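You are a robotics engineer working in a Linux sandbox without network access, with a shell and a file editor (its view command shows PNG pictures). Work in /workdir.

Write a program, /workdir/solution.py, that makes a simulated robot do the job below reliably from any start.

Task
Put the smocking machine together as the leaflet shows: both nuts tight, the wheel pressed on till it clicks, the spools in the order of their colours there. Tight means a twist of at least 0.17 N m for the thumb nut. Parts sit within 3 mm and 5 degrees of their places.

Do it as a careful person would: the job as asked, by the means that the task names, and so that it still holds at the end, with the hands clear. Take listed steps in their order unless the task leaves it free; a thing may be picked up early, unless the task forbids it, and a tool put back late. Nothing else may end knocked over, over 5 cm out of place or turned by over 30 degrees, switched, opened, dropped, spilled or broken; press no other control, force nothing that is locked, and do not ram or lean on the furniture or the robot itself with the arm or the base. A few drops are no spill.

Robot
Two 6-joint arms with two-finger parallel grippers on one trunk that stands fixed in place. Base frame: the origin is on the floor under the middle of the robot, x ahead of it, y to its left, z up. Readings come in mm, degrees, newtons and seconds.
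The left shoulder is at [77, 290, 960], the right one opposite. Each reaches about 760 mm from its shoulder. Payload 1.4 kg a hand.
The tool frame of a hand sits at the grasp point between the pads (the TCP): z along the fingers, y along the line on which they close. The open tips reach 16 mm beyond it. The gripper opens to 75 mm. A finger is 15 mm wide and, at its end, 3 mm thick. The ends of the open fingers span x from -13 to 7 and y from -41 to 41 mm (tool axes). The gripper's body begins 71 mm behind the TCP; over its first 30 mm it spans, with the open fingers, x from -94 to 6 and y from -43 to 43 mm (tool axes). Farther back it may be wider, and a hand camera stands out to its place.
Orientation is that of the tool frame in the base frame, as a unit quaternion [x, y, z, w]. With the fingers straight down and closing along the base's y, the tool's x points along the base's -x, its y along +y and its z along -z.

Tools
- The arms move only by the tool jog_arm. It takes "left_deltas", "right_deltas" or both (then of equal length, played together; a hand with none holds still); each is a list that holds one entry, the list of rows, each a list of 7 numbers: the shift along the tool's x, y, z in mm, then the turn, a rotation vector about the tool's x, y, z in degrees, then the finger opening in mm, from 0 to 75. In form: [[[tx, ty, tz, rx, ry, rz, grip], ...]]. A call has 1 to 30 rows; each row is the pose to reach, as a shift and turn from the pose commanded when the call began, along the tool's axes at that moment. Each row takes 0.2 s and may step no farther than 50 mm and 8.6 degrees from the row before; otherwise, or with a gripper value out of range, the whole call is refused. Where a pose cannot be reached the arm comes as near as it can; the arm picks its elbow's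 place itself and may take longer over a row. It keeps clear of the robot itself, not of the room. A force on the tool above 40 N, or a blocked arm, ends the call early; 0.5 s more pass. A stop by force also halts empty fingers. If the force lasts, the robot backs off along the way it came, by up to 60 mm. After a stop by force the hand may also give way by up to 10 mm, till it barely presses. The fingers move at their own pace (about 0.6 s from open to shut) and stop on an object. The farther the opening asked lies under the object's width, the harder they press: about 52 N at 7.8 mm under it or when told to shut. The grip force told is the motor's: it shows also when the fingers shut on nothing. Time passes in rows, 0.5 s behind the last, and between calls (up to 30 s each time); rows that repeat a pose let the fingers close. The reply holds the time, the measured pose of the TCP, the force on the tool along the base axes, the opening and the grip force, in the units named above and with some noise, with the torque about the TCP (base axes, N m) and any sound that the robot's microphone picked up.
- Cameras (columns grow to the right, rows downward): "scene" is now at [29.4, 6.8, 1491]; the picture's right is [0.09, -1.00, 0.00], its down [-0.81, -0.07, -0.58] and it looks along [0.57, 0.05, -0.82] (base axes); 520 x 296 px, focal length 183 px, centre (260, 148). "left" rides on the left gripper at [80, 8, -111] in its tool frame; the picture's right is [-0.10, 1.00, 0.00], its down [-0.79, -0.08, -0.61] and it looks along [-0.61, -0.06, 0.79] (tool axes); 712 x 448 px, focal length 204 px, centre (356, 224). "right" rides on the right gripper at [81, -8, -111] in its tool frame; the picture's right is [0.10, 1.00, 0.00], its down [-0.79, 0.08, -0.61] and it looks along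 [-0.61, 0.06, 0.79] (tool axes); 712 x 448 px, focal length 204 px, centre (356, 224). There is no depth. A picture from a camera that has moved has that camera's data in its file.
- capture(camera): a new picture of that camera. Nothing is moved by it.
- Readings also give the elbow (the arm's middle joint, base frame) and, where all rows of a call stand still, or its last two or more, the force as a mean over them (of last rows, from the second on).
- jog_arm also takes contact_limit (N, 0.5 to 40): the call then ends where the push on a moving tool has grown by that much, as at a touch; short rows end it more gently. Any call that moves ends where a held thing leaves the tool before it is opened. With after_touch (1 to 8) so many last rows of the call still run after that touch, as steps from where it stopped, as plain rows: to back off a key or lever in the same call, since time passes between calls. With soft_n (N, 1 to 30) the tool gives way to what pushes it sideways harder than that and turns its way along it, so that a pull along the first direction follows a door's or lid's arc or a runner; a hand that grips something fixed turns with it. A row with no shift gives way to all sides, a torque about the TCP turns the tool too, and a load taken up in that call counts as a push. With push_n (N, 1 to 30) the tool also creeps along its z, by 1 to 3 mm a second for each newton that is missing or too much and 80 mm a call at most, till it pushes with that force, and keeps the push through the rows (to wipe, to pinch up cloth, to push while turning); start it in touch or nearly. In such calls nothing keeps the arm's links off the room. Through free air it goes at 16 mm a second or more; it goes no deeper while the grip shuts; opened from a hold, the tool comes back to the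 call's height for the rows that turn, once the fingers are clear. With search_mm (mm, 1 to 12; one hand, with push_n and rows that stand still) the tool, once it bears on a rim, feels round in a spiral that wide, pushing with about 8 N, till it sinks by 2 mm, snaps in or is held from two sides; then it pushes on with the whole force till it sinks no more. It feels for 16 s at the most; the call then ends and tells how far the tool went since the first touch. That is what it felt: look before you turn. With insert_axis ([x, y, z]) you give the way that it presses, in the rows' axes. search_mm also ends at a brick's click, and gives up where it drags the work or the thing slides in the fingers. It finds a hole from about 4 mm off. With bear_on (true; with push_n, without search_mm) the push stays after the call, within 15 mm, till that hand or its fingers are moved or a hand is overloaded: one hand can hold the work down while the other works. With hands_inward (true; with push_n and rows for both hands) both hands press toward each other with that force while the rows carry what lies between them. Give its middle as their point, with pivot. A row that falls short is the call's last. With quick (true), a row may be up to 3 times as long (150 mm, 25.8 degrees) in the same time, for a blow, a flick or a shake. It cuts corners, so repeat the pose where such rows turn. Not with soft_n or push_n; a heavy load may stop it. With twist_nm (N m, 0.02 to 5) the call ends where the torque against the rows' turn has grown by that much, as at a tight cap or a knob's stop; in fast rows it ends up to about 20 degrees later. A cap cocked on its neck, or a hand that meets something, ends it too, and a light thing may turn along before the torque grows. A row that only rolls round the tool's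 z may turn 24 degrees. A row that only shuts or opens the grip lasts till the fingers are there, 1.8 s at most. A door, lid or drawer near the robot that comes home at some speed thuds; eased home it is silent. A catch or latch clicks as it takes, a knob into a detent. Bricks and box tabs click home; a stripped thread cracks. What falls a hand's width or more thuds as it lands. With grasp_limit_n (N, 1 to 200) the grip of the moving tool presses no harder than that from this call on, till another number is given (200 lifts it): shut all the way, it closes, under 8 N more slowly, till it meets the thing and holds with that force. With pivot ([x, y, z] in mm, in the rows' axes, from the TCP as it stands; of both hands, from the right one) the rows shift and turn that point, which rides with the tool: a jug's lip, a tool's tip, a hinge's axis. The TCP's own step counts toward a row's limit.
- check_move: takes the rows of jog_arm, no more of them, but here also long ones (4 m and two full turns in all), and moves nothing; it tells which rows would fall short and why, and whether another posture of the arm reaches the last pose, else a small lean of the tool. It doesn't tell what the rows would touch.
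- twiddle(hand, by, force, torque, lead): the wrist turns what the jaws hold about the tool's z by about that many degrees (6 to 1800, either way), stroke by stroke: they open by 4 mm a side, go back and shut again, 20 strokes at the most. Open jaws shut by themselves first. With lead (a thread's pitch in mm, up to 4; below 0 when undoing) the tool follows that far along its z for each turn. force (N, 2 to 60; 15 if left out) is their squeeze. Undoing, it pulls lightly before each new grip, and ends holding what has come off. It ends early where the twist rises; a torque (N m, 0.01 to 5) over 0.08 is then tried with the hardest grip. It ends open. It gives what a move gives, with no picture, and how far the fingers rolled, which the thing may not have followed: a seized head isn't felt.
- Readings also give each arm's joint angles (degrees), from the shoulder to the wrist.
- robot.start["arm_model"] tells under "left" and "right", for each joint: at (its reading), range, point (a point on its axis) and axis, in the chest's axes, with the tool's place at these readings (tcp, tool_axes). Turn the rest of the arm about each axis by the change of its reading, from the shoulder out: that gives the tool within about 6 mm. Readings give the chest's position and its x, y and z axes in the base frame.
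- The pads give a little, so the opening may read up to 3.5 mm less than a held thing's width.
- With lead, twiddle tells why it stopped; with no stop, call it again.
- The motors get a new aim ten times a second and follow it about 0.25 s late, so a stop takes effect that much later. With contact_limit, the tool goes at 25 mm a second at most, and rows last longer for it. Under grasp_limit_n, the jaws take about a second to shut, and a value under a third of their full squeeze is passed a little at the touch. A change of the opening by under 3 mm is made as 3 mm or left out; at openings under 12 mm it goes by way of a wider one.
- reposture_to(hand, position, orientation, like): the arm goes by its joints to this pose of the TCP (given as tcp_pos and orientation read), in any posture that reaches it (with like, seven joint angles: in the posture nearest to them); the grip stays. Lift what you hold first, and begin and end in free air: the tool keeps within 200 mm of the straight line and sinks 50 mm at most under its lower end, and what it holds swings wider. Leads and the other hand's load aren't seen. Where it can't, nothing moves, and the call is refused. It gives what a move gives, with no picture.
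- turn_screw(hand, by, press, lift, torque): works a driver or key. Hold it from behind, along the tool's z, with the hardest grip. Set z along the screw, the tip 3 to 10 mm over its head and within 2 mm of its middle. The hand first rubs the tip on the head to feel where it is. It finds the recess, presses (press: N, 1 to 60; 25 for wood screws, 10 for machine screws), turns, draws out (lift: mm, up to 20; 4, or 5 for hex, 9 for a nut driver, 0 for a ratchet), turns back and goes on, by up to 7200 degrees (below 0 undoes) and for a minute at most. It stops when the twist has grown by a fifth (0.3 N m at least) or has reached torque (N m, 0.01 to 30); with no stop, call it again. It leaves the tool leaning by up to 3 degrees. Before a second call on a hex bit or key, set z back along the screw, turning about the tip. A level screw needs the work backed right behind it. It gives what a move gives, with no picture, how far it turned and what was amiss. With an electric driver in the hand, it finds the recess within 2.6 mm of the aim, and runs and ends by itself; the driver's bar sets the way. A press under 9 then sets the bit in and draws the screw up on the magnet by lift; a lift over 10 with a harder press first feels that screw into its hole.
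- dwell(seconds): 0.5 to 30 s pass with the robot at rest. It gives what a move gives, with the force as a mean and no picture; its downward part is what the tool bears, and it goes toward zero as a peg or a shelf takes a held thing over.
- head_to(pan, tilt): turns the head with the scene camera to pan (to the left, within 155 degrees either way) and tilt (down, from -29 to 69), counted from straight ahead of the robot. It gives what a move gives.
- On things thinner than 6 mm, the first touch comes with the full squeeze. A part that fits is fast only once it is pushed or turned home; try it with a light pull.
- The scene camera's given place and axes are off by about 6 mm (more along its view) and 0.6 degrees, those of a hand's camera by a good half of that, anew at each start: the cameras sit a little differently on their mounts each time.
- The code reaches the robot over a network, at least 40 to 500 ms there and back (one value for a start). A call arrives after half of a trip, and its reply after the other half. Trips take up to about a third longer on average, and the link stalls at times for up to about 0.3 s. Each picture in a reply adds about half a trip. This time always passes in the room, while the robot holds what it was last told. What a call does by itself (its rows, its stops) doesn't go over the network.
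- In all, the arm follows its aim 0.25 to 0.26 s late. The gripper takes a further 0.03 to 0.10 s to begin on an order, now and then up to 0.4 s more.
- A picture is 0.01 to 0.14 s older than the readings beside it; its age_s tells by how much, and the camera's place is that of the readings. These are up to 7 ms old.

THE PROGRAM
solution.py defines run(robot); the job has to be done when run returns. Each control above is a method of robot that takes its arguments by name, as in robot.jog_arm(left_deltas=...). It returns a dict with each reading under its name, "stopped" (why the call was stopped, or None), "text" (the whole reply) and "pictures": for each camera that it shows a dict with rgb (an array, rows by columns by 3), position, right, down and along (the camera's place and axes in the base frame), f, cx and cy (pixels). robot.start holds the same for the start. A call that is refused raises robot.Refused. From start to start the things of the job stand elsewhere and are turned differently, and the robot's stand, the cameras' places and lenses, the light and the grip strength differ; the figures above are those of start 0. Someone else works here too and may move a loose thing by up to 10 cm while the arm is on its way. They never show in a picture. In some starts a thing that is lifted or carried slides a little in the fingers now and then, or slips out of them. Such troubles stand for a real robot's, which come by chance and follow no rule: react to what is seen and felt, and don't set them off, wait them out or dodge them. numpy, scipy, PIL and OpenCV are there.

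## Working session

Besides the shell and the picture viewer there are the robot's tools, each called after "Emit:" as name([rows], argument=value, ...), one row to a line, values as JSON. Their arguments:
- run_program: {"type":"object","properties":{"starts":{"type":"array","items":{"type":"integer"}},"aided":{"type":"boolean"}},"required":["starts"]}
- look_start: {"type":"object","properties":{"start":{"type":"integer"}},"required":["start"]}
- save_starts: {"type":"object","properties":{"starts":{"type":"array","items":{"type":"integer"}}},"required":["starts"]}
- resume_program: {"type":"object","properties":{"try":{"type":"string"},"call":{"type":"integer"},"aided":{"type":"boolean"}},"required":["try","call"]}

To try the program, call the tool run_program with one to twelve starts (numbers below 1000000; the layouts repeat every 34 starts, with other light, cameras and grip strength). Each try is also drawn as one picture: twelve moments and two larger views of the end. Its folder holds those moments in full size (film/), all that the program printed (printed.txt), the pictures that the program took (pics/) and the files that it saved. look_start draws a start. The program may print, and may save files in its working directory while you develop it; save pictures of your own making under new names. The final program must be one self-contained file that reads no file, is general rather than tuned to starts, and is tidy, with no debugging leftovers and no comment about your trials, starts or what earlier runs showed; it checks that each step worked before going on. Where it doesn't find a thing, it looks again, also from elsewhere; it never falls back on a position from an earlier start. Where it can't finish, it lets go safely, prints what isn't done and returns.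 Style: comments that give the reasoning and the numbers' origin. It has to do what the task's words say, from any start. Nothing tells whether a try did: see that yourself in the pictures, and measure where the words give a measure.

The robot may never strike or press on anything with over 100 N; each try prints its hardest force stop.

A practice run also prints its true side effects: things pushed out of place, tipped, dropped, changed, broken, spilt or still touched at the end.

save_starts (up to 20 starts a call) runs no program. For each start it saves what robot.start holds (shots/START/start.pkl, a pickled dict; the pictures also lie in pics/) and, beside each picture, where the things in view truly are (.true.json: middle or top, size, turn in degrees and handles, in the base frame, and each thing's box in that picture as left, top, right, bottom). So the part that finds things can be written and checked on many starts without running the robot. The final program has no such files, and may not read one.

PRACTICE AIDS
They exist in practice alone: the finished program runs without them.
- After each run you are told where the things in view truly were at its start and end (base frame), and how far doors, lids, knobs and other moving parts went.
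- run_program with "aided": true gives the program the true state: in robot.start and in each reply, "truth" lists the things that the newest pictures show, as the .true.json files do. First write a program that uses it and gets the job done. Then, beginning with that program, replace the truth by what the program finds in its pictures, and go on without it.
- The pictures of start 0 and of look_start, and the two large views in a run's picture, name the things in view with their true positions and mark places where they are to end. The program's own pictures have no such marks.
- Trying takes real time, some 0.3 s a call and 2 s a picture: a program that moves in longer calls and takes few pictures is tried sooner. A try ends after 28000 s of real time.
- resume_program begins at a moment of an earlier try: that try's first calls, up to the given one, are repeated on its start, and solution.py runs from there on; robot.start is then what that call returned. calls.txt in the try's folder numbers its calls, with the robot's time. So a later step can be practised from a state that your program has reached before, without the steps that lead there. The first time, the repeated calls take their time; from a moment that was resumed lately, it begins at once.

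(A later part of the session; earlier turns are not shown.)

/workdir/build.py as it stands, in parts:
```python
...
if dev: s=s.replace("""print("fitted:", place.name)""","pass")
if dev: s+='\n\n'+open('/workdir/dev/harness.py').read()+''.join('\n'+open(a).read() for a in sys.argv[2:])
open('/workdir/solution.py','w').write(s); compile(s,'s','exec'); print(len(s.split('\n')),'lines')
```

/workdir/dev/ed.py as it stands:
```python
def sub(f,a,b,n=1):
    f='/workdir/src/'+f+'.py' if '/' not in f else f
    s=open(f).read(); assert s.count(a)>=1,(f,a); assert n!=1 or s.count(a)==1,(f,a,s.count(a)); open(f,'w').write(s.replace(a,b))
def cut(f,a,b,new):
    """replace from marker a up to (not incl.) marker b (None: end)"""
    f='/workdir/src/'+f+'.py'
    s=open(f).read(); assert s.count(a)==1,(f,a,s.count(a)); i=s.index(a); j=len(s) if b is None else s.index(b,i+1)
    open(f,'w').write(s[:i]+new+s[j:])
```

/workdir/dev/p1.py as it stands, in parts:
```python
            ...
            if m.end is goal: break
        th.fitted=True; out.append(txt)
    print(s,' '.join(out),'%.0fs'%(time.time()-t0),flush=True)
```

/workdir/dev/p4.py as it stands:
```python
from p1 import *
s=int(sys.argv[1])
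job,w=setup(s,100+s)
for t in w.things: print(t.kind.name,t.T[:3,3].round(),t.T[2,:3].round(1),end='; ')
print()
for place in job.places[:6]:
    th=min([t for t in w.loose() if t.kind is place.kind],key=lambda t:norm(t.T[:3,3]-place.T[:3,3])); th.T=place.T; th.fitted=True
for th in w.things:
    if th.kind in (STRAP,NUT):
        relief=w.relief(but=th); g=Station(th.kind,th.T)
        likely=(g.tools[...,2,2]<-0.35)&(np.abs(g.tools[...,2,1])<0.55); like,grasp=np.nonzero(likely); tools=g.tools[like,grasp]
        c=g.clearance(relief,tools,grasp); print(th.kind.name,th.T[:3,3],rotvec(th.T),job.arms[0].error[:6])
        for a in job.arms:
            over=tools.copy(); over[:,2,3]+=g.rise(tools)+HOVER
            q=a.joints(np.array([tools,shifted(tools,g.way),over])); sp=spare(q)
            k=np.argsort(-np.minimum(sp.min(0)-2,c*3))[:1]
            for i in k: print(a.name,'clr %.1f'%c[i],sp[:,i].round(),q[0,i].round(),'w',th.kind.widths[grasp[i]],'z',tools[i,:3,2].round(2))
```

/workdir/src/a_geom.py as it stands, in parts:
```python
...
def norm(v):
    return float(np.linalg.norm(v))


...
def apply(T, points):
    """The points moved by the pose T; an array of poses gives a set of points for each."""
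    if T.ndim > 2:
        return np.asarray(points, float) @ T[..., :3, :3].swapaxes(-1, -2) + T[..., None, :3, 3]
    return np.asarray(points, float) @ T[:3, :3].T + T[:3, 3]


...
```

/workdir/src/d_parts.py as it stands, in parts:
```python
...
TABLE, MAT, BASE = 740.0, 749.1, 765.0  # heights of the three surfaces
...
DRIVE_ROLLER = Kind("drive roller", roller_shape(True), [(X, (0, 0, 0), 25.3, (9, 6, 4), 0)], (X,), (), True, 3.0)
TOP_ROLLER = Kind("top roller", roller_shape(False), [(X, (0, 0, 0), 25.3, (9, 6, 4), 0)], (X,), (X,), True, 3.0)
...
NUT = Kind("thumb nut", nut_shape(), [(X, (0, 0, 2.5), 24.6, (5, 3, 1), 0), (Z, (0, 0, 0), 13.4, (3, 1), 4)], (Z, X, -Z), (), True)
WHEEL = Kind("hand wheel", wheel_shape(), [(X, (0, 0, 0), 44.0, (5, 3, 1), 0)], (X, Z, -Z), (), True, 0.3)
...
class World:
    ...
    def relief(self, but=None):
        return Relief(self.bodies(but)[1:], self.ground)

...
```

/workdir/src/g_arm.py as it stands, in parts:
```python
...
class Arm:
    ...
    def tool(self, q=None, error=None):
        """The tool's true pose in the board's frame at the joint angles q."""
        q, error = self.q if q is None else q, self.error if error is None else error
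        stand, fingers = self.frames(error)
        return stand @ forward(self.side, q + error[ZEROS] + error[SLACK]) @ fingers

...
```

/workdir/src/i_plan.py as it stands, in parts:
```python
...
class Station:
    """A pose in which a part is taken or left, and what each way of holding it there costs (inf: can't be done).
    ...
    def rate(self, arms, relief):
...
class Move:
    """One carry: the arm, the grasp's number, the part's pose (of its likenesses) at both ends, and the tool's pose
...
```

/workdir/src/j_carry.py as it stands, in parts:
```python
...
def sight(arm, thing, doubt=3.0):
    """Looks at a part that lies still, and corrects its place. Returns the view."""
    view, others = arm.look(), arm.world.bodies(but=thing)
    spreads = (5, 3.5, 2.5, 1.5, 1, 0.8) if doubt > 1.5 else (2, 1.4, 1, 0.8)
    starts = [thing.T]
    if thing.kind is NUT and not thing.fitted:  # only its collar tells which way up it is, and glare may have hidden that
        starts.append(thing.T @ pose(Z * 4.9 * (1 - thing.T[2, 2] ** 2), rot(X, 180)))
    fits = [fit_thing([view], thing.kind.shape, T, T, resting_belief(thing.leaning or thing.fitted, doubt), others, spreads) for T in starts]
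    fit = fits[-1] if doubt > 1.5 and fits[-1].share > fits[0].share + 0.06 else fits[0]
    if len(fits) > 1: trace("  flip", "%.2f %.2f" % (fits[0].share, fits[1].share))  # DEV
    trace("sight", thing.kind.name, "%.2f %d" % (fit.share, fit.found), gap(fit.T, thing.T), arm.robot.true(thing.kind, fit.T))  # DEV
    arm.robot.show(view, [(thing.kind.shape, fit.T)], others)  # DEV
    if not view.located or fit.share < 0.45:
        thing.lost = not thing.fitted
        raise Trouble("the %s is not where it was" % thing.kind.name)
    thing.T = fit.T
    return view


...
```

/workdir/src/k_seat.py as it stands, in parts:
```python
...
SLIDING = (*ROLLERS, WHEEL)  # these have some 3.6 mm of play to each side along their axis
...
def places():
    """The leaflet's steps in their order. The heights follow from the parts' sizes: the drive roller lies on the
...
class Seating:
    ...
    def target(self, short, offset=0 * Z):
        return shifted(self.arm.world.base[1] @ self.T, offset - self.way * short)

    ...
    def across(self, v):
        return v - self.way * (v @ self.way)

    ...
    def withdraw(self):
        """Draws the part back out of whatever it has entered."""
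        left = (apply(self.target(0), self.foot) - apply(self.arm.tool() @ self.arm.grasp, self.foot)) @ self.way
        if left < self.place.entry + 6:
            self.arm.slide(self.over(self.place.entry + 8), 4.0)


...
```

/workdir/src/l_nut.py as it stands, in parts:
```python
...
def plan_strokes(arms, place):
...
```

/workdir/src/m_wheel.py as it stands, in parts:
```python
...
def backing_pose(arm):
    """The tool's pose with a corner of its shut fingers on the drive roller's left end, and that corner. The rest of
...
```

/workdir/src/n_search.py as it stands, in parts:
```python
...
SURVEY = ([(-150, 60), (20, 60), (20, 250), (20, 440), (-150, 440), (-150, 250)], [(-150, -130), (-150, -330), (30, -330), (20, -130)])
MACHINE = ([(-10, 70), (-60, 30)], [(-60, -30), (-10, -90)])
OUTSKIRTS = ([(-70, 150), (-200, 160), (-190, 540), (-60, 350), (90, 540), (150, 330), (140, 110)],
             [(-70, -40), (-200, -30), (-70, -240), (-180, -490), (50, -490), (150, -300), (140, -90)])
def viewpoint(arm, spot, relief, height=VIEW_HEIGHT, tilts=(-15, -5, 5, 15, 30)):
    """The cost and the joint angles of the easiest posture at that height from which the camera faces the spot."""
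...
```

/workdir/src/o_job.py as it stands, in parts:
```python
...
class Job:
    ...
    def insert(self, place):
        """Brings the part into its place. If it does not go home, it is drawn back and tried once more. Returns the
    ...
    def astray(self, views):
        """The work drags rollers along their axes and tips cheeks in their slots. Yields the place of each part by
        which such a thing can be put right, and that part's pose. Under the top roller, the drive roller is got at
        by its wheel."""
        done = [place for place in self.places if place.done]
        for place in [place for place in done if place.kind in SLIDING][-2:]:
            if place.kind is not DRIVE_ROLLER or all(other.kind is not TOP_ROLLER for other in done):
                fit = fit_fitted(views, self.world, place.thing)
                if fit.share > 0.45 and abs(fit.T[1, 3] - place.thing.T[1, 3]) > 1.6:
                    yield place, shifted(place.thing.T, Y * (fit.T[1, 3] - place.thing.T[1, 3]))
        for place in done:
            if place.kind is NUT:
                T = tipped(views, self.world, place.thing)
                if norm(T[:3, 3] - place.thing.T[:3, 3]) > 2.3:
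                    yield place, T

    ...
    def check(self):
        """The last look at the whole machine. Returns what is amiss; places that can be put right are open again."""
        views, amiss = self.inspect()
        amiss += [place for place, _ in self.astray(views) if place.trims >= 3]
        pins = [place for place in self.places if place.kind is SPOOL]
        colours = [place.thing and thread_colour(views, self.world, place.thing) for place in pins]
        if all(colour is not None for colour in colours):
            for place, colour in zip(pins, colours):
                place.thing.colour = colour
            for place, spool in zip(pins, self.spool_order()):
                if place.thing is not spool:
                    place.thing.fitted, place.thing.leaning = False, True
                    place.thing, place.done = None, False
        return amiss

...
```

```bash
cd /workdir/dev && cat > /tmp/e3.py <<'E'
import sys; sys.path.insert(0,'/workdir/dev')
from ed import *
sub('o_job','''        for place in [place for place in done if place.kind in SLIDING][-2:]:
            if place.kind is not DRIVE_ROLLER or all(other.kind is not TOP_ROLLER for other in done):
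''','''        under = [DRIVE_ROLLER] if any(place.kind is TOP_ROLLER and place.thing for place in self.places) else []
        for place in done:
            if place.kind in SLIDING and place.kind not in under:
''')
sub('o_job','''                    place.thing.fitted, place.thing.leaning = False, True
''','''                    place.thing.fitted = False
''')
sub('k_seat','''        left = (apply(self.target(0), self.foot) - apply(self.arm.tool() @ self.arm.grasp, self.foot)) @ self.way
        if left < self.place.entry + 6:
''','''        ahead = apply(self.target(0), self.foot) - apply(self.arm.tool() @ self.arm.grasp, self.foot)
        if ahead @ self.way < self.place.entry + 6 and norm(self.across(ahead)) < 15:
''')
sub('j_carry','if thing.kind is NUT and not thing.fitted:  # only its collar tells which way up it is, and glare may have hidden that','if thing.kind is NUT and not thing.fitted and doubt > 1.5:  # only its collar tells which way up it is; glare may have hidden that')
sub('j_carry','fit = fits[-1] if doubt > 1.5 and fits[-1].share','fit = fits[-1] if fits[-1].share')
sub('/workdir/dev/p1.py','''        th.fitted=True; out.append(txt)
''','''        th.fitted=True; place.thing=th
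        def re(arms):
            rel=w.relief(but=th); st=Station(th.kind,th.T,Z*10).rate(arms,rel).check(rel); m=Move(arms,st,st); return '(r%.0f)'%m.cost
        try:
            if place.kind is NUT: k=plan_strokes(job.arms,place); txt+='<%s t%d %d c%.0f>'%(k.arm.name[0],k.tilt,k.start-k.end,k.cost)+re(job.arms)
            if place.kind is WHEEL: backing_pose(job.arms[0]); txt+='<b%.1f %s>'%backing_pose.note+re(job.arms[1:])
        except Trouble as e: txt+='!FAIL(%s)'%e
        out.append(txt)
    th=job.places[5].thing; out.append('top'+re(job.arms))
    rel=w.relief(); out.append('views '+' '.join('%d/%d'%(sum(viewpoint(a,np.r_[p,MAT],rel)[1] is not None for a,ps in zip(job.arms,S) for p in ps),sum(map(len,S))) for S in (SURVEY,MACHINE,OUTSKIRTS)))
''')
E
python /tmp/e3.py; export OMP_NUM_THREADS=1; (timeout 560 python p1.py 1 $(seq 0 2 33) > /tmp/pa.txt 2>&1 &  timeout 560 python p1.py 1 $(seq 1 2 33) > /tmp/pb.txt 2>&1; wait); cat /tmp/pa.txt /tmp/pb.txt | sort -n
```

```text
0 10lr 2l 1r 11lr 4l 1r 1r 2r 0r<r t30 135 c3>(r0) 2r<r t45 100 c5>(r1) 3r<b1.2 [ 0.12 -0.7  -0.71]>(r0) 0r 2l 1l 3l 15lr top(r1) views 10/10 4/4 13/14 83s
1 3l 0l 1r 5l 2l 1r 1r 5l 0r<r t25 140 c3>(r0) 3r<l t25 140 c3>(r0) 3r<b1.4 [ 0.12 -0.7  -0.71]>(r1) 0l 0l 0l 0l 0l top(r1) views 10/10 4/4 14/14 31s
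2 [top strap [ 71. 131.]->[-150.    0.] 2] 11lr 1l 4r 13lr 3l 6r 2r 2l 2r<r t45 95 c6>(r1) 6r<l t45 95 c6>(r1) 3r<b1.5 [ 0.24 -0.66 -0.71]>(r3) 2l 0l 1l 1l 2l top(r4) views 10/10 4/4 9/14 72s
3 11l 1l 1r 17lr 3l 1r 1r 2l 1r<r t30 125 c4>(r0) 1l<l t40 105 c5>(r1) 3r<b1.2 [ 0.12 -0.7  -0.71]>(r1) 0l 0r 1l 1l 3l top(r1) views 10/10 4/4 13/14 45s
4 9lr 2l 1r 5r 4l 1r 1r 2r 0r<r t30 135 c3>(r0) 2r<r t45 100 c5>(r1) 3r<b1.1 [ 0.12 -0.7  -0.71]>(r0) 0r 2l 1r 3l 15lr top(r1) views 10/10 4/4 13/14 66s
5 1l 0l 0r 3l 2l 0r 2l 8l 0r<r t15 140 c2>(r0) 0l<l t15 140 c2>(r0) 3r<b1.4 [ 0.12 -0.7  -0.71]>(r2) 0l 0l 0l 0l 0l top(r0) views 10/10 4/4 14/14 33s
6 5l 0l 0r 11l 2l 0r 1r 1l 0r<r t20 140 c3>(r0) 0l<l t30 120 c3>(r0) 3r<b1.1 [ 0.12 -0.7  -0.71]>(r1) 0l 0l 0l 21ll 1l top(r0) views 10/10 4/4 14/14 48s
7 5r 1l 0r 5r 3l 0r 1r 1r 0r<r t15 140 c3>(r0) 1r<r t35 125 c4>(r0) 3r<b1.1 [ 0.12 -0.7  -0.71]>(r0) 0r 2l 1l 1l 3l top(r0) views 10/10 4/4 14/14 33s
8 1l 0l 1r 3l 2l 1r 1r 1l 0r<r t30 120 c4>(r0) 4r<l t20 140 c3>(r0) 3r<b1.3 [ 0.24 -0.66 -0.71]>(r2) 0l 0l 0l 0l 0l top(r0) views 10/10 4/4 14/14 34s
9 3l 0l 1r 5l 2l 1r 4r 1l 0r<r t25 140 c3>(r0) 1l<l t25 140 c3>(r0) 3r<b1.3 [ 0.12 -0.7  -0.71]>(r2) 0l 0l 0l 0l 0l top(r1) views 10/10 4/4 14/14 31s
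10 4l 0l 0r 6l 17lr 0r 1r !FAIL(left top strap start [0 0] goal [390 222]) 0r<r t15 140 c2>(r0) 0l<l t20 140 c3>(r0) 3r<b1.3 [ 0.12 -0.7  -0.71]>(r1) 0l 0l 0l 0l 0l top(r0) views 10/10 4/4 14/14 54s
11 3l 0l 1r 5l 2l 1r 4r 1l 0r<r t25 140 c3>(r0) 0l<l t25 140 c3>(r0) 3r<b1.4 [ 0.12 -0.7  -0.71]>(r2) 0l 0l 0l 0l 9l top(r1) views 10/10 4/4 14/14 32s
12 8l 1l 1r 11lr 3l 1r 4r 26ll 1r<r t35 125 c4>(r0) 3r<l t40 105 c5>(r1) 3r<b1.3 [ 0.12 -0.7  -0.71]>(r1) 0l 1l 1l 1l 2l top(r1) views 10/10 4/4 13/14 58s
13 5l 0l 0r 11lr 16ll 0r 5r 6l 0r<r t15 140 c3>(r0) 0l<l t30 120 c3>(r0) 3r<b1.3 [ 0.12 -0.7  -0.71]>(r1) 0l 0l 0l 0l 1l top(r0) views 10/10 4/4 14/14 57s
14 9lr 1l 1r 11lr 3l 1r 1r 18ll 1r<r t35 125 c4>(r0) 1l<l t40 105 c5>(r1) 3r<b1.1 [ 0.12 -0.7  -0.71]>(r1) 0l 0l 1l 1l 2l top(r1) views 10/10 4/4 14/14 82s
15 8l 1l 1r 11lr 3l 1r 1r 2l 1r<r t35 125 c4>(r0) 44rr<l t40 105 c5>(r1) 3r<b1.2 [ 0.12 -0.7  -0.71]>(r1) 0l 2l 1l 1l 2l top(r1) views 10/10 4/4 13/14 58s
16 1l 0l 0r 7l 2l 0r 2l 8l 0r<r t15 140 c2>(r0) 1r<l t15 140 c3>(r0) 3r<b1.4 [ 0.12 -0.7  -0.71]>(r2) 0l 0l 0l 0l 0l top(r0) views 10/10 4/4 14/14 31s
17 0l 0l 1r 2l 2l 1r 1l 1l 0r<r t15 140 c3>(r0) !FAIL(left thumb nut start [0 0] goal [2524  412])<l t15 140 c2>(r0) 3r<b1.5 [ 0.12 -0.7  -0.71]>(r2) 0l 0l 0l 0l 0l top(r0) views 10/10 4/4 14/14 49s
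19 3r 2l 0r 3r 4l 0r 1r 2r 0r<r t15 140 c3>(r0) 17rl<r t30 135 c3>(r0) 3r<b0.9 [ 0.12 -0.7  -0.71]>(r0) 1l 0r 1r 3l 3r top(r0) views 10/10 4/4 13/14 49s
21 7r 6l 2r 12lr 10l 4r 6r 34llr 1r<r t40 115 c5>(r1) 17rr<r t45 85 c6>(r1) 4r<b1.3 [ 0.35 -0.61 -0.71]>(r1) 0r 5l 5l 10l 9lr top(r2) views 9/10 4/4 9/14 84s
```

```bash
cd /workdir && ls && wc -l src/* && cat dev/p4.py && cat dev/p1.py
```

```text
__pycache__
build.py
dev
explib.py
kin.py
old
pics
runs
shots
solution.py
src
start0
tab.py
v.py
      0 src/__pycache__
     92 src/a_geom.py
     73 src/b_joints.py
    128 src/c_shape.py
    282 src/d_parts.py
    264 src/e_find.py
    217 src/e_view.py
     54 src/f_board.py
     67 src/f_hand.py
    309 src/g_arm.py
     46 src/h_leaflet.py
    166 src/i_plan.py
    161 src/j_carry.py
    196 src/k_seat.py
    118 src/l_nut.py
     62 src/m_wheel.py
    116 src/n_search.py
    342 src/o_job.py
   2693 totalwc: src/__pycache__: Is a directory
```

```bash
cd /workdir && cat src/i_plan.py
```

```text
from h_leaflet import *
# ----------------------------------------------------------------------------
# Choosing the arm and the grasp, and the stops on the way where one grasp does not serve both ends
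# ----------------------------------------------------------------------------

# From the wrist's pitch joint to the fingertips. A push along this line does not bend the soft wrist.
STIFF_LINE = unit([44, 0, 256])
HOVER = 12.0  # mm over a part from which it is looked at
LEEWAY = 1.5  # mm of the hand's margins that are given up as a last resort
PICK_ROOM, RELEASE_ROOM = 8.0, 5.0  # mm by which the fingers open past a part's width, at the least


class Station:
    """A pose in which a part is taken or left, and what each way of holding it there costs (inf: can't be done).
    way: the line along which it comes and goes; care: how much a stiff push along that line matters;
    askew: degrees by which the fingers turn the part round the upright as they shut; sides: the arms that may serve it;
    shunned: poses of the tool that have failed there."""

    def __init__(self, kind, T, way=Z * 30, room=PICK_ROOM, care=1.0, leeway=LEEWAY, askew=0, sides=(1, -1), shunned=()):
        self.kind, self.T, self.way, self.room, self.care, self.leeway = kind, T, way, room, care, leeway
        self.sides, self.shunned = sides, shunned
        self.tools = (T @ kind.alike)[:, None] @ kind.grasps  # by likeness of the part and by grasp
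        if askew:
            tips = apply(self.tools, [TIP_MIDDLE])[..., 0, :]
            self.tools = pose(R=rot(Z, askew)) @ self.tools
            self.tools[..., :3, 3] += tips - apply(self.tools, [TIP_MIDDLE])[..., 0, :]
        self.costs, self.checked = None, False

    def rate(self, arms, relief):
        self.costs = np.full((len(arms), *self.tools.shape[:2]), np.inf)
        like, grasp = np.nonzero((self.tools[..., 2, 2] < -0.35) & (np.abs(self.tools[..., 2, 1]) < 0.55))
        tools = self.tools[like, grasp]
        clear = self.clearance(relief, tools, grasp, rough=True) >= -self.leeway
        like, grasp, tools = like[clear], grasp[clear], tools[clear]
        off_line = np.degrees(np.arccos(np.clip(-(tools[:, :3, :3] @ STIFF_LINE) @ unit(self.way), -1, 1)))
        cost = self.kind.costs[grasp] / 2 + self.care * (off_line / 40) ** 2 + 12 * tools[:, 2, 1] ** 2
        for T in self.shunned:  # alike: the fingers close along the same line, within 20 degrees and 20 mm
            cost += 10 * (np.abs(tools[:, :3, 1] @ T[:3, 1]) > 0.94) * (np.linalg.norm(tools[:, :3, 3] - T[:3, 3], axis=1) < 20)
        over = tools.copy()
        over[:, 2, 3] += self.rise(tools) + HOVER
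        for costs, arm in zip(self.costs, arms):
            q = arm.joints(np.array([tools, shifted(tools, self.way), over]))
            left = spare(q).min(0)
            # The straighter the elbow, the more the hand scatters toward and away from the shoulder.
            strain = cramp(left) + self.care * (np.maximum(70 - q[0, :, 2], 0) / 40) ** 2
            costs[like, grasp] = np.where((left > 2) & (arm.side in self.sides), cost + strain, np.inf)
        return self

    def rise(self, tools):
        """How far the fingertips have to rise to be level with the part's top."""
        return apply(self.T, self.kind.corners)[:, 2].max() - apply(tools, [TIP_MIDDLE])[..., 0, 2]

    def clearance(self, relief, tools, grasp, **options):
        """The fingers sweep from the part's width out to the opening that lets it in."""
        clearance = np.zeros(len(tools))
        for width in np.unique(self.kind.widths[grasp]):
            for some in np.array_split(np.flatnonzero(self.kind.widths[grasp] == width), len(tools) // 200 + 1):
                clearance[some] = np.min([HAND_CLOUD.clearance(relief, tools[some], width + more, **options)
                                          for more in np.linspace(0, self.room, int(self.room // 9) + 2)], axis=0)
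        return clearance

    def check(self, relief):
        """Strikes out what the rough check let through, and marks down what passes narrowly."""
        like, grasp = np.nonzero(np.isfinite(self.costs).any(0))
        tools = self.tools[like, grasp]
        for wider, cost in ((3, 0.7), (1, 1.8)):
            narrow = self.clearance(relief, tools, grasp, wider=wider) < 0
            like, grasp, tools = like[narrow], grasp[narrow], tools[narrow]
            self.costs[:, like, grasp] += cost
        clearance = self.clearance(relief, tools, grasp)
        self.costs[:, like, grasp] += np.select([clearance >= 0, clearance >= -self.leeway], [0, 13 - 4 * clearance], np.inf)
        self.checked = True
        return self


class Move:
    """One carry: the arm, the grasp's number, the part's pose (of its likenesses) at both ends, and the tool's pose
    in the part's frame and the fingers' least room before they shut."""

    def __init__(self, arms, start, end):
        total = start.costs.min(1) + end.costs.min(1)
        k, self.grasp = np.unravel_index(total.argmin(), total.shape)
        self.arm, self.cost, self.end = arms[k], total.min(), end
        first, last = (s.costs[k, :, self.grasp].argmin() for s in (start, end))
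        self.taken, self.left = start.T @ start.kind.alike[first], end.T @ end.kind.alike[last]
        self.approach, self.room = inv(self.taken) @ start.tools[first, self.grasp], start.room


def pick_station(thing, arms, relief):
    """The station at which a loose part is taken. Where no hand can come square to it, one may come askew and wider
    open; a light part follows the shutting fingers."""
    def station(**options):
        return Station(thing.kind, thing.T, shunned=thing.missed, **options).rate(arms, relief).check(relief)

    square = station()
    if square.costs.min() < 14 or thing.kind.weight > 0.5:
        return square
    others = [station(room=2 * PICK_ROOM, askew=angle) for angle in (-28, 28)]
    return min([square] + others, key=lambda s: s.costs.min() + 10 * (s is not square))


def free_spots(radius, relief, arms, count):
    """Places on the mat with room all round a part of that radius: the best few for each arm, and for both."""
    x, y = np.meshgrid(np.arange(-170, 110, 10.0), np.arange(-380, 381, 10.0))
    spots = np.c_[x.ravel(), y.ravel(), np.full(x.size, MAT)]
    inside = ((spots[:, :2] > BOARD[0] + radius + 12) & (spots[:, :2] < BOARD[1] - radius - 12)).all(1)
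    crowding = sum(relief.height(spots, radius + room) > MAT + 1 for room in (8, 16, 25, 40, 60))
    spots, crowding = spots[inside & (crowding < 5)], crowding[inside & (crowding < 5)]
    # An arm has the widest choice of postures some 380 mm from its shoulder.
    reach = [np.abs(np.linalg.norm((spots - apply(arm.site, shoulder(arm.side)))[:, :2], axis=1) - 380) for arm in arms]
    return spots[sorted({k for r in reach + [np.max(reach, axis=0)] if len(r) for k in distinct(-r - 30 * crowding, spots, 60, count)})]


def stops(kind, relief, arms, count):
    """Stations at which a part may be put down on the way. It may be let go leaning a little, and drops flat."""
    if kind in ROLLERS:  # on the mat it would roll away
        yield Station(kind, dict(HOLDERS)[kind]).rate(arms, relief)
        return
    for rest in kind.rests:
        footprint = (kind.corners @ rest.T)[:, :2]
        middle = (footprint.min(0) + footprint.max(0)) / 2
        turns = 1 if kind.round and abs(rest[2, 2]) > 0.9 else 12 if len(kind.flips) > 1 else 24
        for spot, k in itertools.product(free_spots(int(np.linalg.norm(footprint - middle, axis=1).max()), relief, arms, count), range(turns)):
            R = rot(Z, 15 * k)
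            yield Station(kind, kind.resting(R @ rest, *spot - R @ np.r_[middle, 0]), care=1.5, leeway=0).rate(arms, relief)


def next_move(thing, goal, arms, relief):
    """The first carry of the cheapest series, of three at most, that brings the part to the goal station."""
    start = pick_station(thing, arms, relief)
    goal.rate(arms, relief).check(relief)
    direct, extra = Move(arms, start, goal), 9.0  # what one more carry costs
    if direct.cost < extra + 3:
        return direct
    between = list(stops(thing.kind, relief, arms, 1))
    while between:
        first, last = (s.costs.min(1).ravel() for s in (start, goal))
        costs = np.array([s.costs.min(1).ravel() for s in between])
        to, onward = (costs + first).min(1) + extra, (costs + last).min(1)
        second = (costs + onward[:, None]).min(0) + extra
        totals = np.array([to + onward, to + (costs + second).min(1)])
        hops, k = np.unravel_index(totals.argmin(), totals.shape)
        if totals.min() >= direct.cost:
            break
        series = [k, (costs + costs[k] + onward[:, None]).min(1).argmin()][:hops + 1]
        if all(between[n].checked for n in series):
            move = Move(arms, start, between[k])
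            move.cost = totals.min()
            return move
        for n in series:
            if not between[n].checked:
                between[n].check(relief)
    if not np.isfinite(direct.cost):
        raise Trouble("no grasp brings the %s to its place" % thing.kind.name)
    return direct


def move_aside(start, arms, relief):
    """The cheapest carry from the start station to any free spot, if it can be the usual way up."""
    for count in (1, 5):
        moves = [Move(arms, start, stop) for stop in stops(start.kind, relief, arms, count)]
        for move in sorted(moves, key=lambda m: m.cost - 4 * start.kind.upright(m.end.T))[:20]:
            move = Move(arms, start, move.end.check(relief))
            if np.isfinite(move.cost):
                return move
    raise Trouble("there is no way to put the %s aside" % start.kind.name)
```

```bash
cd /workdir; cat dev/p4.py; echo ------; cat dev/p1.py; echo -----; cat src/a_geom.py src/b_joints.py
```

```text
from p1 import *
s=int(sys.argv[1])
job,w=setup(s,100+s)
for t in w.things: print(t.kind.name,t.T[:3,3].round(),t.T[2,:3].round(1),end='; ')
print()
for place in job.places[:6]:
    th=min([t for t in w.loose() if t.kind is place.kind],key=lambda t:norm(t.T[:3,3]-place.T[:3,3])); th.T=place.T; th.fitted=True
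for th in w.things:
    if th.kind in (STRAP,NUT):
        relief=w.relief(but=th); g=Station(th.kind,th.T)
        likely=(g.tools[...,2,2]<-0.35)&(np.abs(g.tools[...,2,1])<0.55); like,grasp=np.nonzero(likely); tools=g.tools[like,grasp]
        c=g.clearance(relief,tools,grasp); print(th.kind.name,th.T[:3,3],rotvec(th.T),job.arms[0].error[:6])
        for a in job.arms:
            over=tools.copy(); over[:,2,3]+=g.rise(tools)+HOVER
            q=a.joints(np.array([tools,shifted(tools,g.way),over])); sp=spare(q)
            k=np.argsort(-np.minimum(sp.min(0)-2,c*3))[:1]
            for i in k: print(a.name,'clr %.1f'%c[i],sp[:,i].round(),q[0,i].round(),'w',th.kind.widths[grasp[i]],'z',tools[i,:3,2].round(2))
------
from truthlib import *
import time,o_job,i_plan
class Stub:
    def __init__(s,n): s.start=pickle.load(open(f'/workdir/shots/{n}/start.pkl','rb'))
def setup(s,seed=None):
    tr=truth(s); B=board_of(tr); job=Job(Stub(s)); w=job.world=World(inv(B)); w.things=things_of(tr,B)
    rng=np.random.default_rng(seed)
    for a in job.arms:
        a.site,a.world=w.site,w
        if seed is not None: a.error[:6]=rng.normal(0,1,6).clip(-1.7,1.7)*DOUBT[:6]*0.8
    return job,w
if __name__=='__main__':
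  seed=int(sys.argv[1]) or None
  for s in map(int,sys.argv[2:]) if sys.argv[2:] else range(34):
    job,w=setup(s,seed and seed*100+s); out=[]; t0=time.time()
    def clear(things):
        th=things[0]; relief=w.relief(but=th); m=move_aside(Station(th.kind,th.T).rate(job.arms,relief).check(relief),job.arms,Relief(job.to_come(),w.relief()))
        out.append('[%s %s->%s %.0f]'%(th.kind.name,th.T[:2,3].round(),m.left[:2,3].round(),m.cost)); th.T=m.left
    job.clear_away=clear; job.make_room()
    for place in job.places:
        if not [t for t in w.loose() if t.kind is place.kind]: out.append('?'); continue
        th=min([t for t in w.loose() if t.kind is place.kind],key=lambda t:norm(t.T[:3,3]-place.T[:3,3]))
        txt=''
        for hop in range(5):
            goal=place.station(w)
            try: m=next_move(th,goal,job.arms,w.relief(but=th))
            except Trouble:
                st=Station(th.kind,th.T).rate(job.arms,w.relief(but=th)).check(w.relief(but=th))
                txt+='!FAIL(%s start %s goal %s)'%(place.name,np.isfinite(st.costs).sum((1,2)),np.isfinite(goal.costs).sum((1,2))); th.T=place.T; break
            if not hop: txt+='%.0f'%m.cost
            txt+=m.arm.name[0]; th.T=m.left
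            if m.end is goal: break
        th.fitted=True; place.thing=th
        def re(arms):
            rel=w.relief(but=th); st=Station(th.kind,th.T,Z*10).rate(arms,rel).check(rel); m=Move(arms,st,st); return '(r%.0f)'%m.cost
        try:
            if place.kind is NUT: k=plan_strokes(job.arms,place); txt+='<%s t%d %d c%.0f>'%(k.arm.name[0],k.tilt,k.start-k.end,k.cost)+re(job.arms)
            if place.kind is WHEEL: backing_pose(job.arms[0]); txt+='<b%.1f %s>'%backing_pose.note+re(job.arms[1:])
        except Trouble as e: txt+='!FAIL(%s)'%e
        out.append(txt)
    th=job.places[5].thing; out.append('top'+re(job.arms))
    rel=w.relief(); out.append('views '+' '.join('%d/%d'%(sum(viewpoint(a,np.r_[p,MAT],rel)[1] is not None for a,ps in zip(job.arms,S) for p in ps),sum(map(len,S))) for S in (SURVEY,MACHINE,OUTSKIRTS)))
    print(s,' '.join(out),'%.0fs'%(time.time()-t0),flush=True)
-----
import itertools

import cv2
import numpy as np
from scipy.spatial import ConvexHull
from scipy.spatial.transform import Rotation

# ----------------------------------------------------------------------------
# Poses: 4 x 4 matrices, millimetres and degrees
# ----------------------------------------------------------------------------

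X, Y, Z = np.eye(3)


def unit(v):
    v = np.asarray(v, float)
    return v / np.maximum(np.linalg.norm(v, axis=-1, keepdims=True), 1e-12)


def norm(v):
    return float(np.linalg.norm(v))


def wrap(angle, period=360.0):
    return (angle + period / 2) % period - period / 2


def rot(axis, degrees=1.0):
    """Rotation matrix of the rotation vector axis * degrees."""
    return cv2.Rodrigues(np.radians(np.asarray(axis, float) * degrees))[0]


def rotvec(R):
    return Rotation.from_matrix(R[:3, :3]).as_rotvec(degrees=True)


def pose(p=(0, 0, 0), R=None):
    T = np.eye(4)
    T[:3, 3] = p
    if R is not None:
        T[:3, :3] = R
    return T


def inv(T):
    return pose(-T[:3, :3].T @ T[:3, 3], T[:3, :3].T)


def apply(T, points):
    """The points moved by the pose T; an array of poses gives a set of points for each."""
    if T.ndim > 2:
        return np.asarray(points, float) @ T[..., :3, :3].swapaxes(-1, -2) + T[..., None, :3, 3]
    return np.asarray(points, float) @ T[:3, :3].T + T[:3, 3]


def nudge(T, step):
    """T shifted by step[:3] and turned about its own origin by step[3:], both in the outer axes."""
    return pose(T[:3, 3] + step[:3], rot(step[3:]) @ T[:3, :3])


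def gap(T, ref):
    """The step that nudges ref to T."""
    return np.r_[T[:3, 3] - ref[:3, 3], rotvec(T[:3, :3] @ ref[:3, :3].T)]


def shifted(T, by):
    return pose(by) @ T


def turned(T, about, R):
    """T turned by R round the point `about`."""
    return pose(about + R @ (T[:3, 3] - about), R @ T[:3, :3])


def heading(v):
    return float(np.degrees(np.arctan2(v[1], v[0])))


def angle_between(a, b):
    return float(np.degrees(np.arccos(np.clip(unit(a) @ unit(b), -1, 1))))


def swing(a, b):
    """The smallest rotation that takes direction a to direction b."""
    axis = np.cross(unit(a), unit(b))
    if norm(axis) < 1e-9:
        axis = np.cross(a, X if abs(unit(a)[0]) < 0.9 else Y)
    return rot(unit(axis), angle_between(a, b))


def trace(*words):  # DEV
    with open("trace.txt", "a") as f: print(*[np.array2string(w, precision=2, suppress_small=True, max_line_width=200) if isinstance(w, np.ndarray) else w for w in words], file=f)  # DEV
from a_geom import *
# ----------------------------------------------------------------------------
# Kinematics. Lengths and ranges are those of the robot's arm model; side is 1 for the left arm, -1 for the right
# ----------------------------------------------------------------------------

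DOWN = np.diag([-1.0, 1.0, -1.0])  # the tool's axes with the fingers straight down
UPPER_ARM, FOREARM, WRIST, HAND = np.array([[0, 0, 264], [245, 0, 60], [0, 0, -74], [-44, 0, -166.3]])
SHOULDER_OUT = 20.0
# The ranges that are planned with, a few degrees inside the true ones. The elbow is straight at 14 degrees, and near
# that the arm loses its way; 38 costs only 11 mm of reach. Short moves that follow the plan may go on by the OVERRUN.
JOINT_RANGE = np.array([[-148, 173], [-88, 118], [38, 175], [-85, 85], [5, 175], [-116, 116]], float)
OVERRUN = np.array([3, 3, 14, 5, 5, 4])


def pointing(p, azimuth, tilt):
    """The tool at p, its fingers tilted from straight down toward the azimuth, closing along a level line."""
    return pose(p, rot(Z, azimuth) @ rot(Y, -tilt) @ DOWN)


def shoulder(side):
    return np.array([60.0, 300.0 * side, 960.0])


def chain(side, q):
    """The tool's pose at the joint angles q, and each joint's axis and a point on it."""
    a = rot(Z, -side * q[0])
    b = a @ rot(Y, q[1])
    c = b @ rot(Y, q[2] - 90)
    d = c @ rot(Y, q[3] - 90)
    e = d @ rot(X, side * (q[4] - 90))
    f = e @ rot(Z, side * q[5])
    points = np.cumsum([shoulder(side), a @ X * SHOULDER_OUT, b @ UPPER_ARM, c @ FOREARM, d @ WRIST, 0 * X], axis=0)
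    axes = np.array([-side * Z, a @ Y, a @ Y, a @ Y, side * d @ X, side * e @ Z])
    return pose(points[-1] + f @ HAND, f @ DOWN), axes, points


def forward(side, q):
    return chain(side, q)[0]


def jacobian(side, q, offset=0.0):
    """Shift (mm) and turn (degrees) of the point at this offset from the TCP, for a degree of each joint."""
    T, axes, points = chain(side, q)
    return np.c_[np.radians(np.cross(axes, T[:3, 3] + offset - points)), axes].T


def backward(side, T):
    """The joint angles for one tool pose or an array of them. Beyond reach, the elbow comes out straight."""
    f = T[..., :3, :3] @ DOWN
    wrist = T[..., :3, 3] - f @ HAND - shoulder(side)
    pan = np.arctan2(wrist[..., 1], wrist[..., 0])
    cos, sin = np.cos(pan)[..., None], np.sin(pan)[..., None]
    ahead, across = cos * f[..., 0, :] + sin * f[..., 1, :], cos * f[..., 1, :] - sin * f[..., 0, :]
    pitch = np.arctan2(ahead[..., 2], f[..., 2, 2])
    lean, roll = -np.arcsin(np.clip(across[..., 2], -1, 1)), np.arctan2(across[..., 0], across[..., 1])
    out = np.hypot(wrist[..., 0], wrist[..., 1]) - SHOULDER_OUT - WRIST[2] * np.sin(pitch)
    up = wrist[..., 2] - WRIST[2] * np.cos(pitch)
    upper, fore = norm(UPPER_ARM), norm(FOREARM)
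    bend = np.arccos(np.clip((out ** 2 + up ** 2 - upper ** 2 - fore ** 2) / (2 * upper * fore), -1, 1))
    lift = np.arctan2(out, up) - np.arctan2(fore * np.sin(bend), upper + fore * np.cos(bend))
    elbow = bend + np.arctan2(FOREARM[2], FOREARM[0])
    q = [-side * pan, lift, elbow, pitch - lift - elbow + np.pi, np.pi / 2 + side * lean, side * roll]
    return np.degrees(np.stack(q, -1))


def spare(q, overrun=0):
    """Degrees left to the nearest end of a joint's range."""
    return (np.minimum(q - JOINT_RANGE[:, 0], JOINT_RANGE[:, 1] - q) + overrun).min(-1)


def cramp(left):
    """The cost of a posture with that many degrees to spare: slight at first, steep where corrections run out of room."""
    return (np.maximum(22 - left, 0) / 12) ** 2 + (np.maximum(10 - left, 0) / 2) ** 2
```

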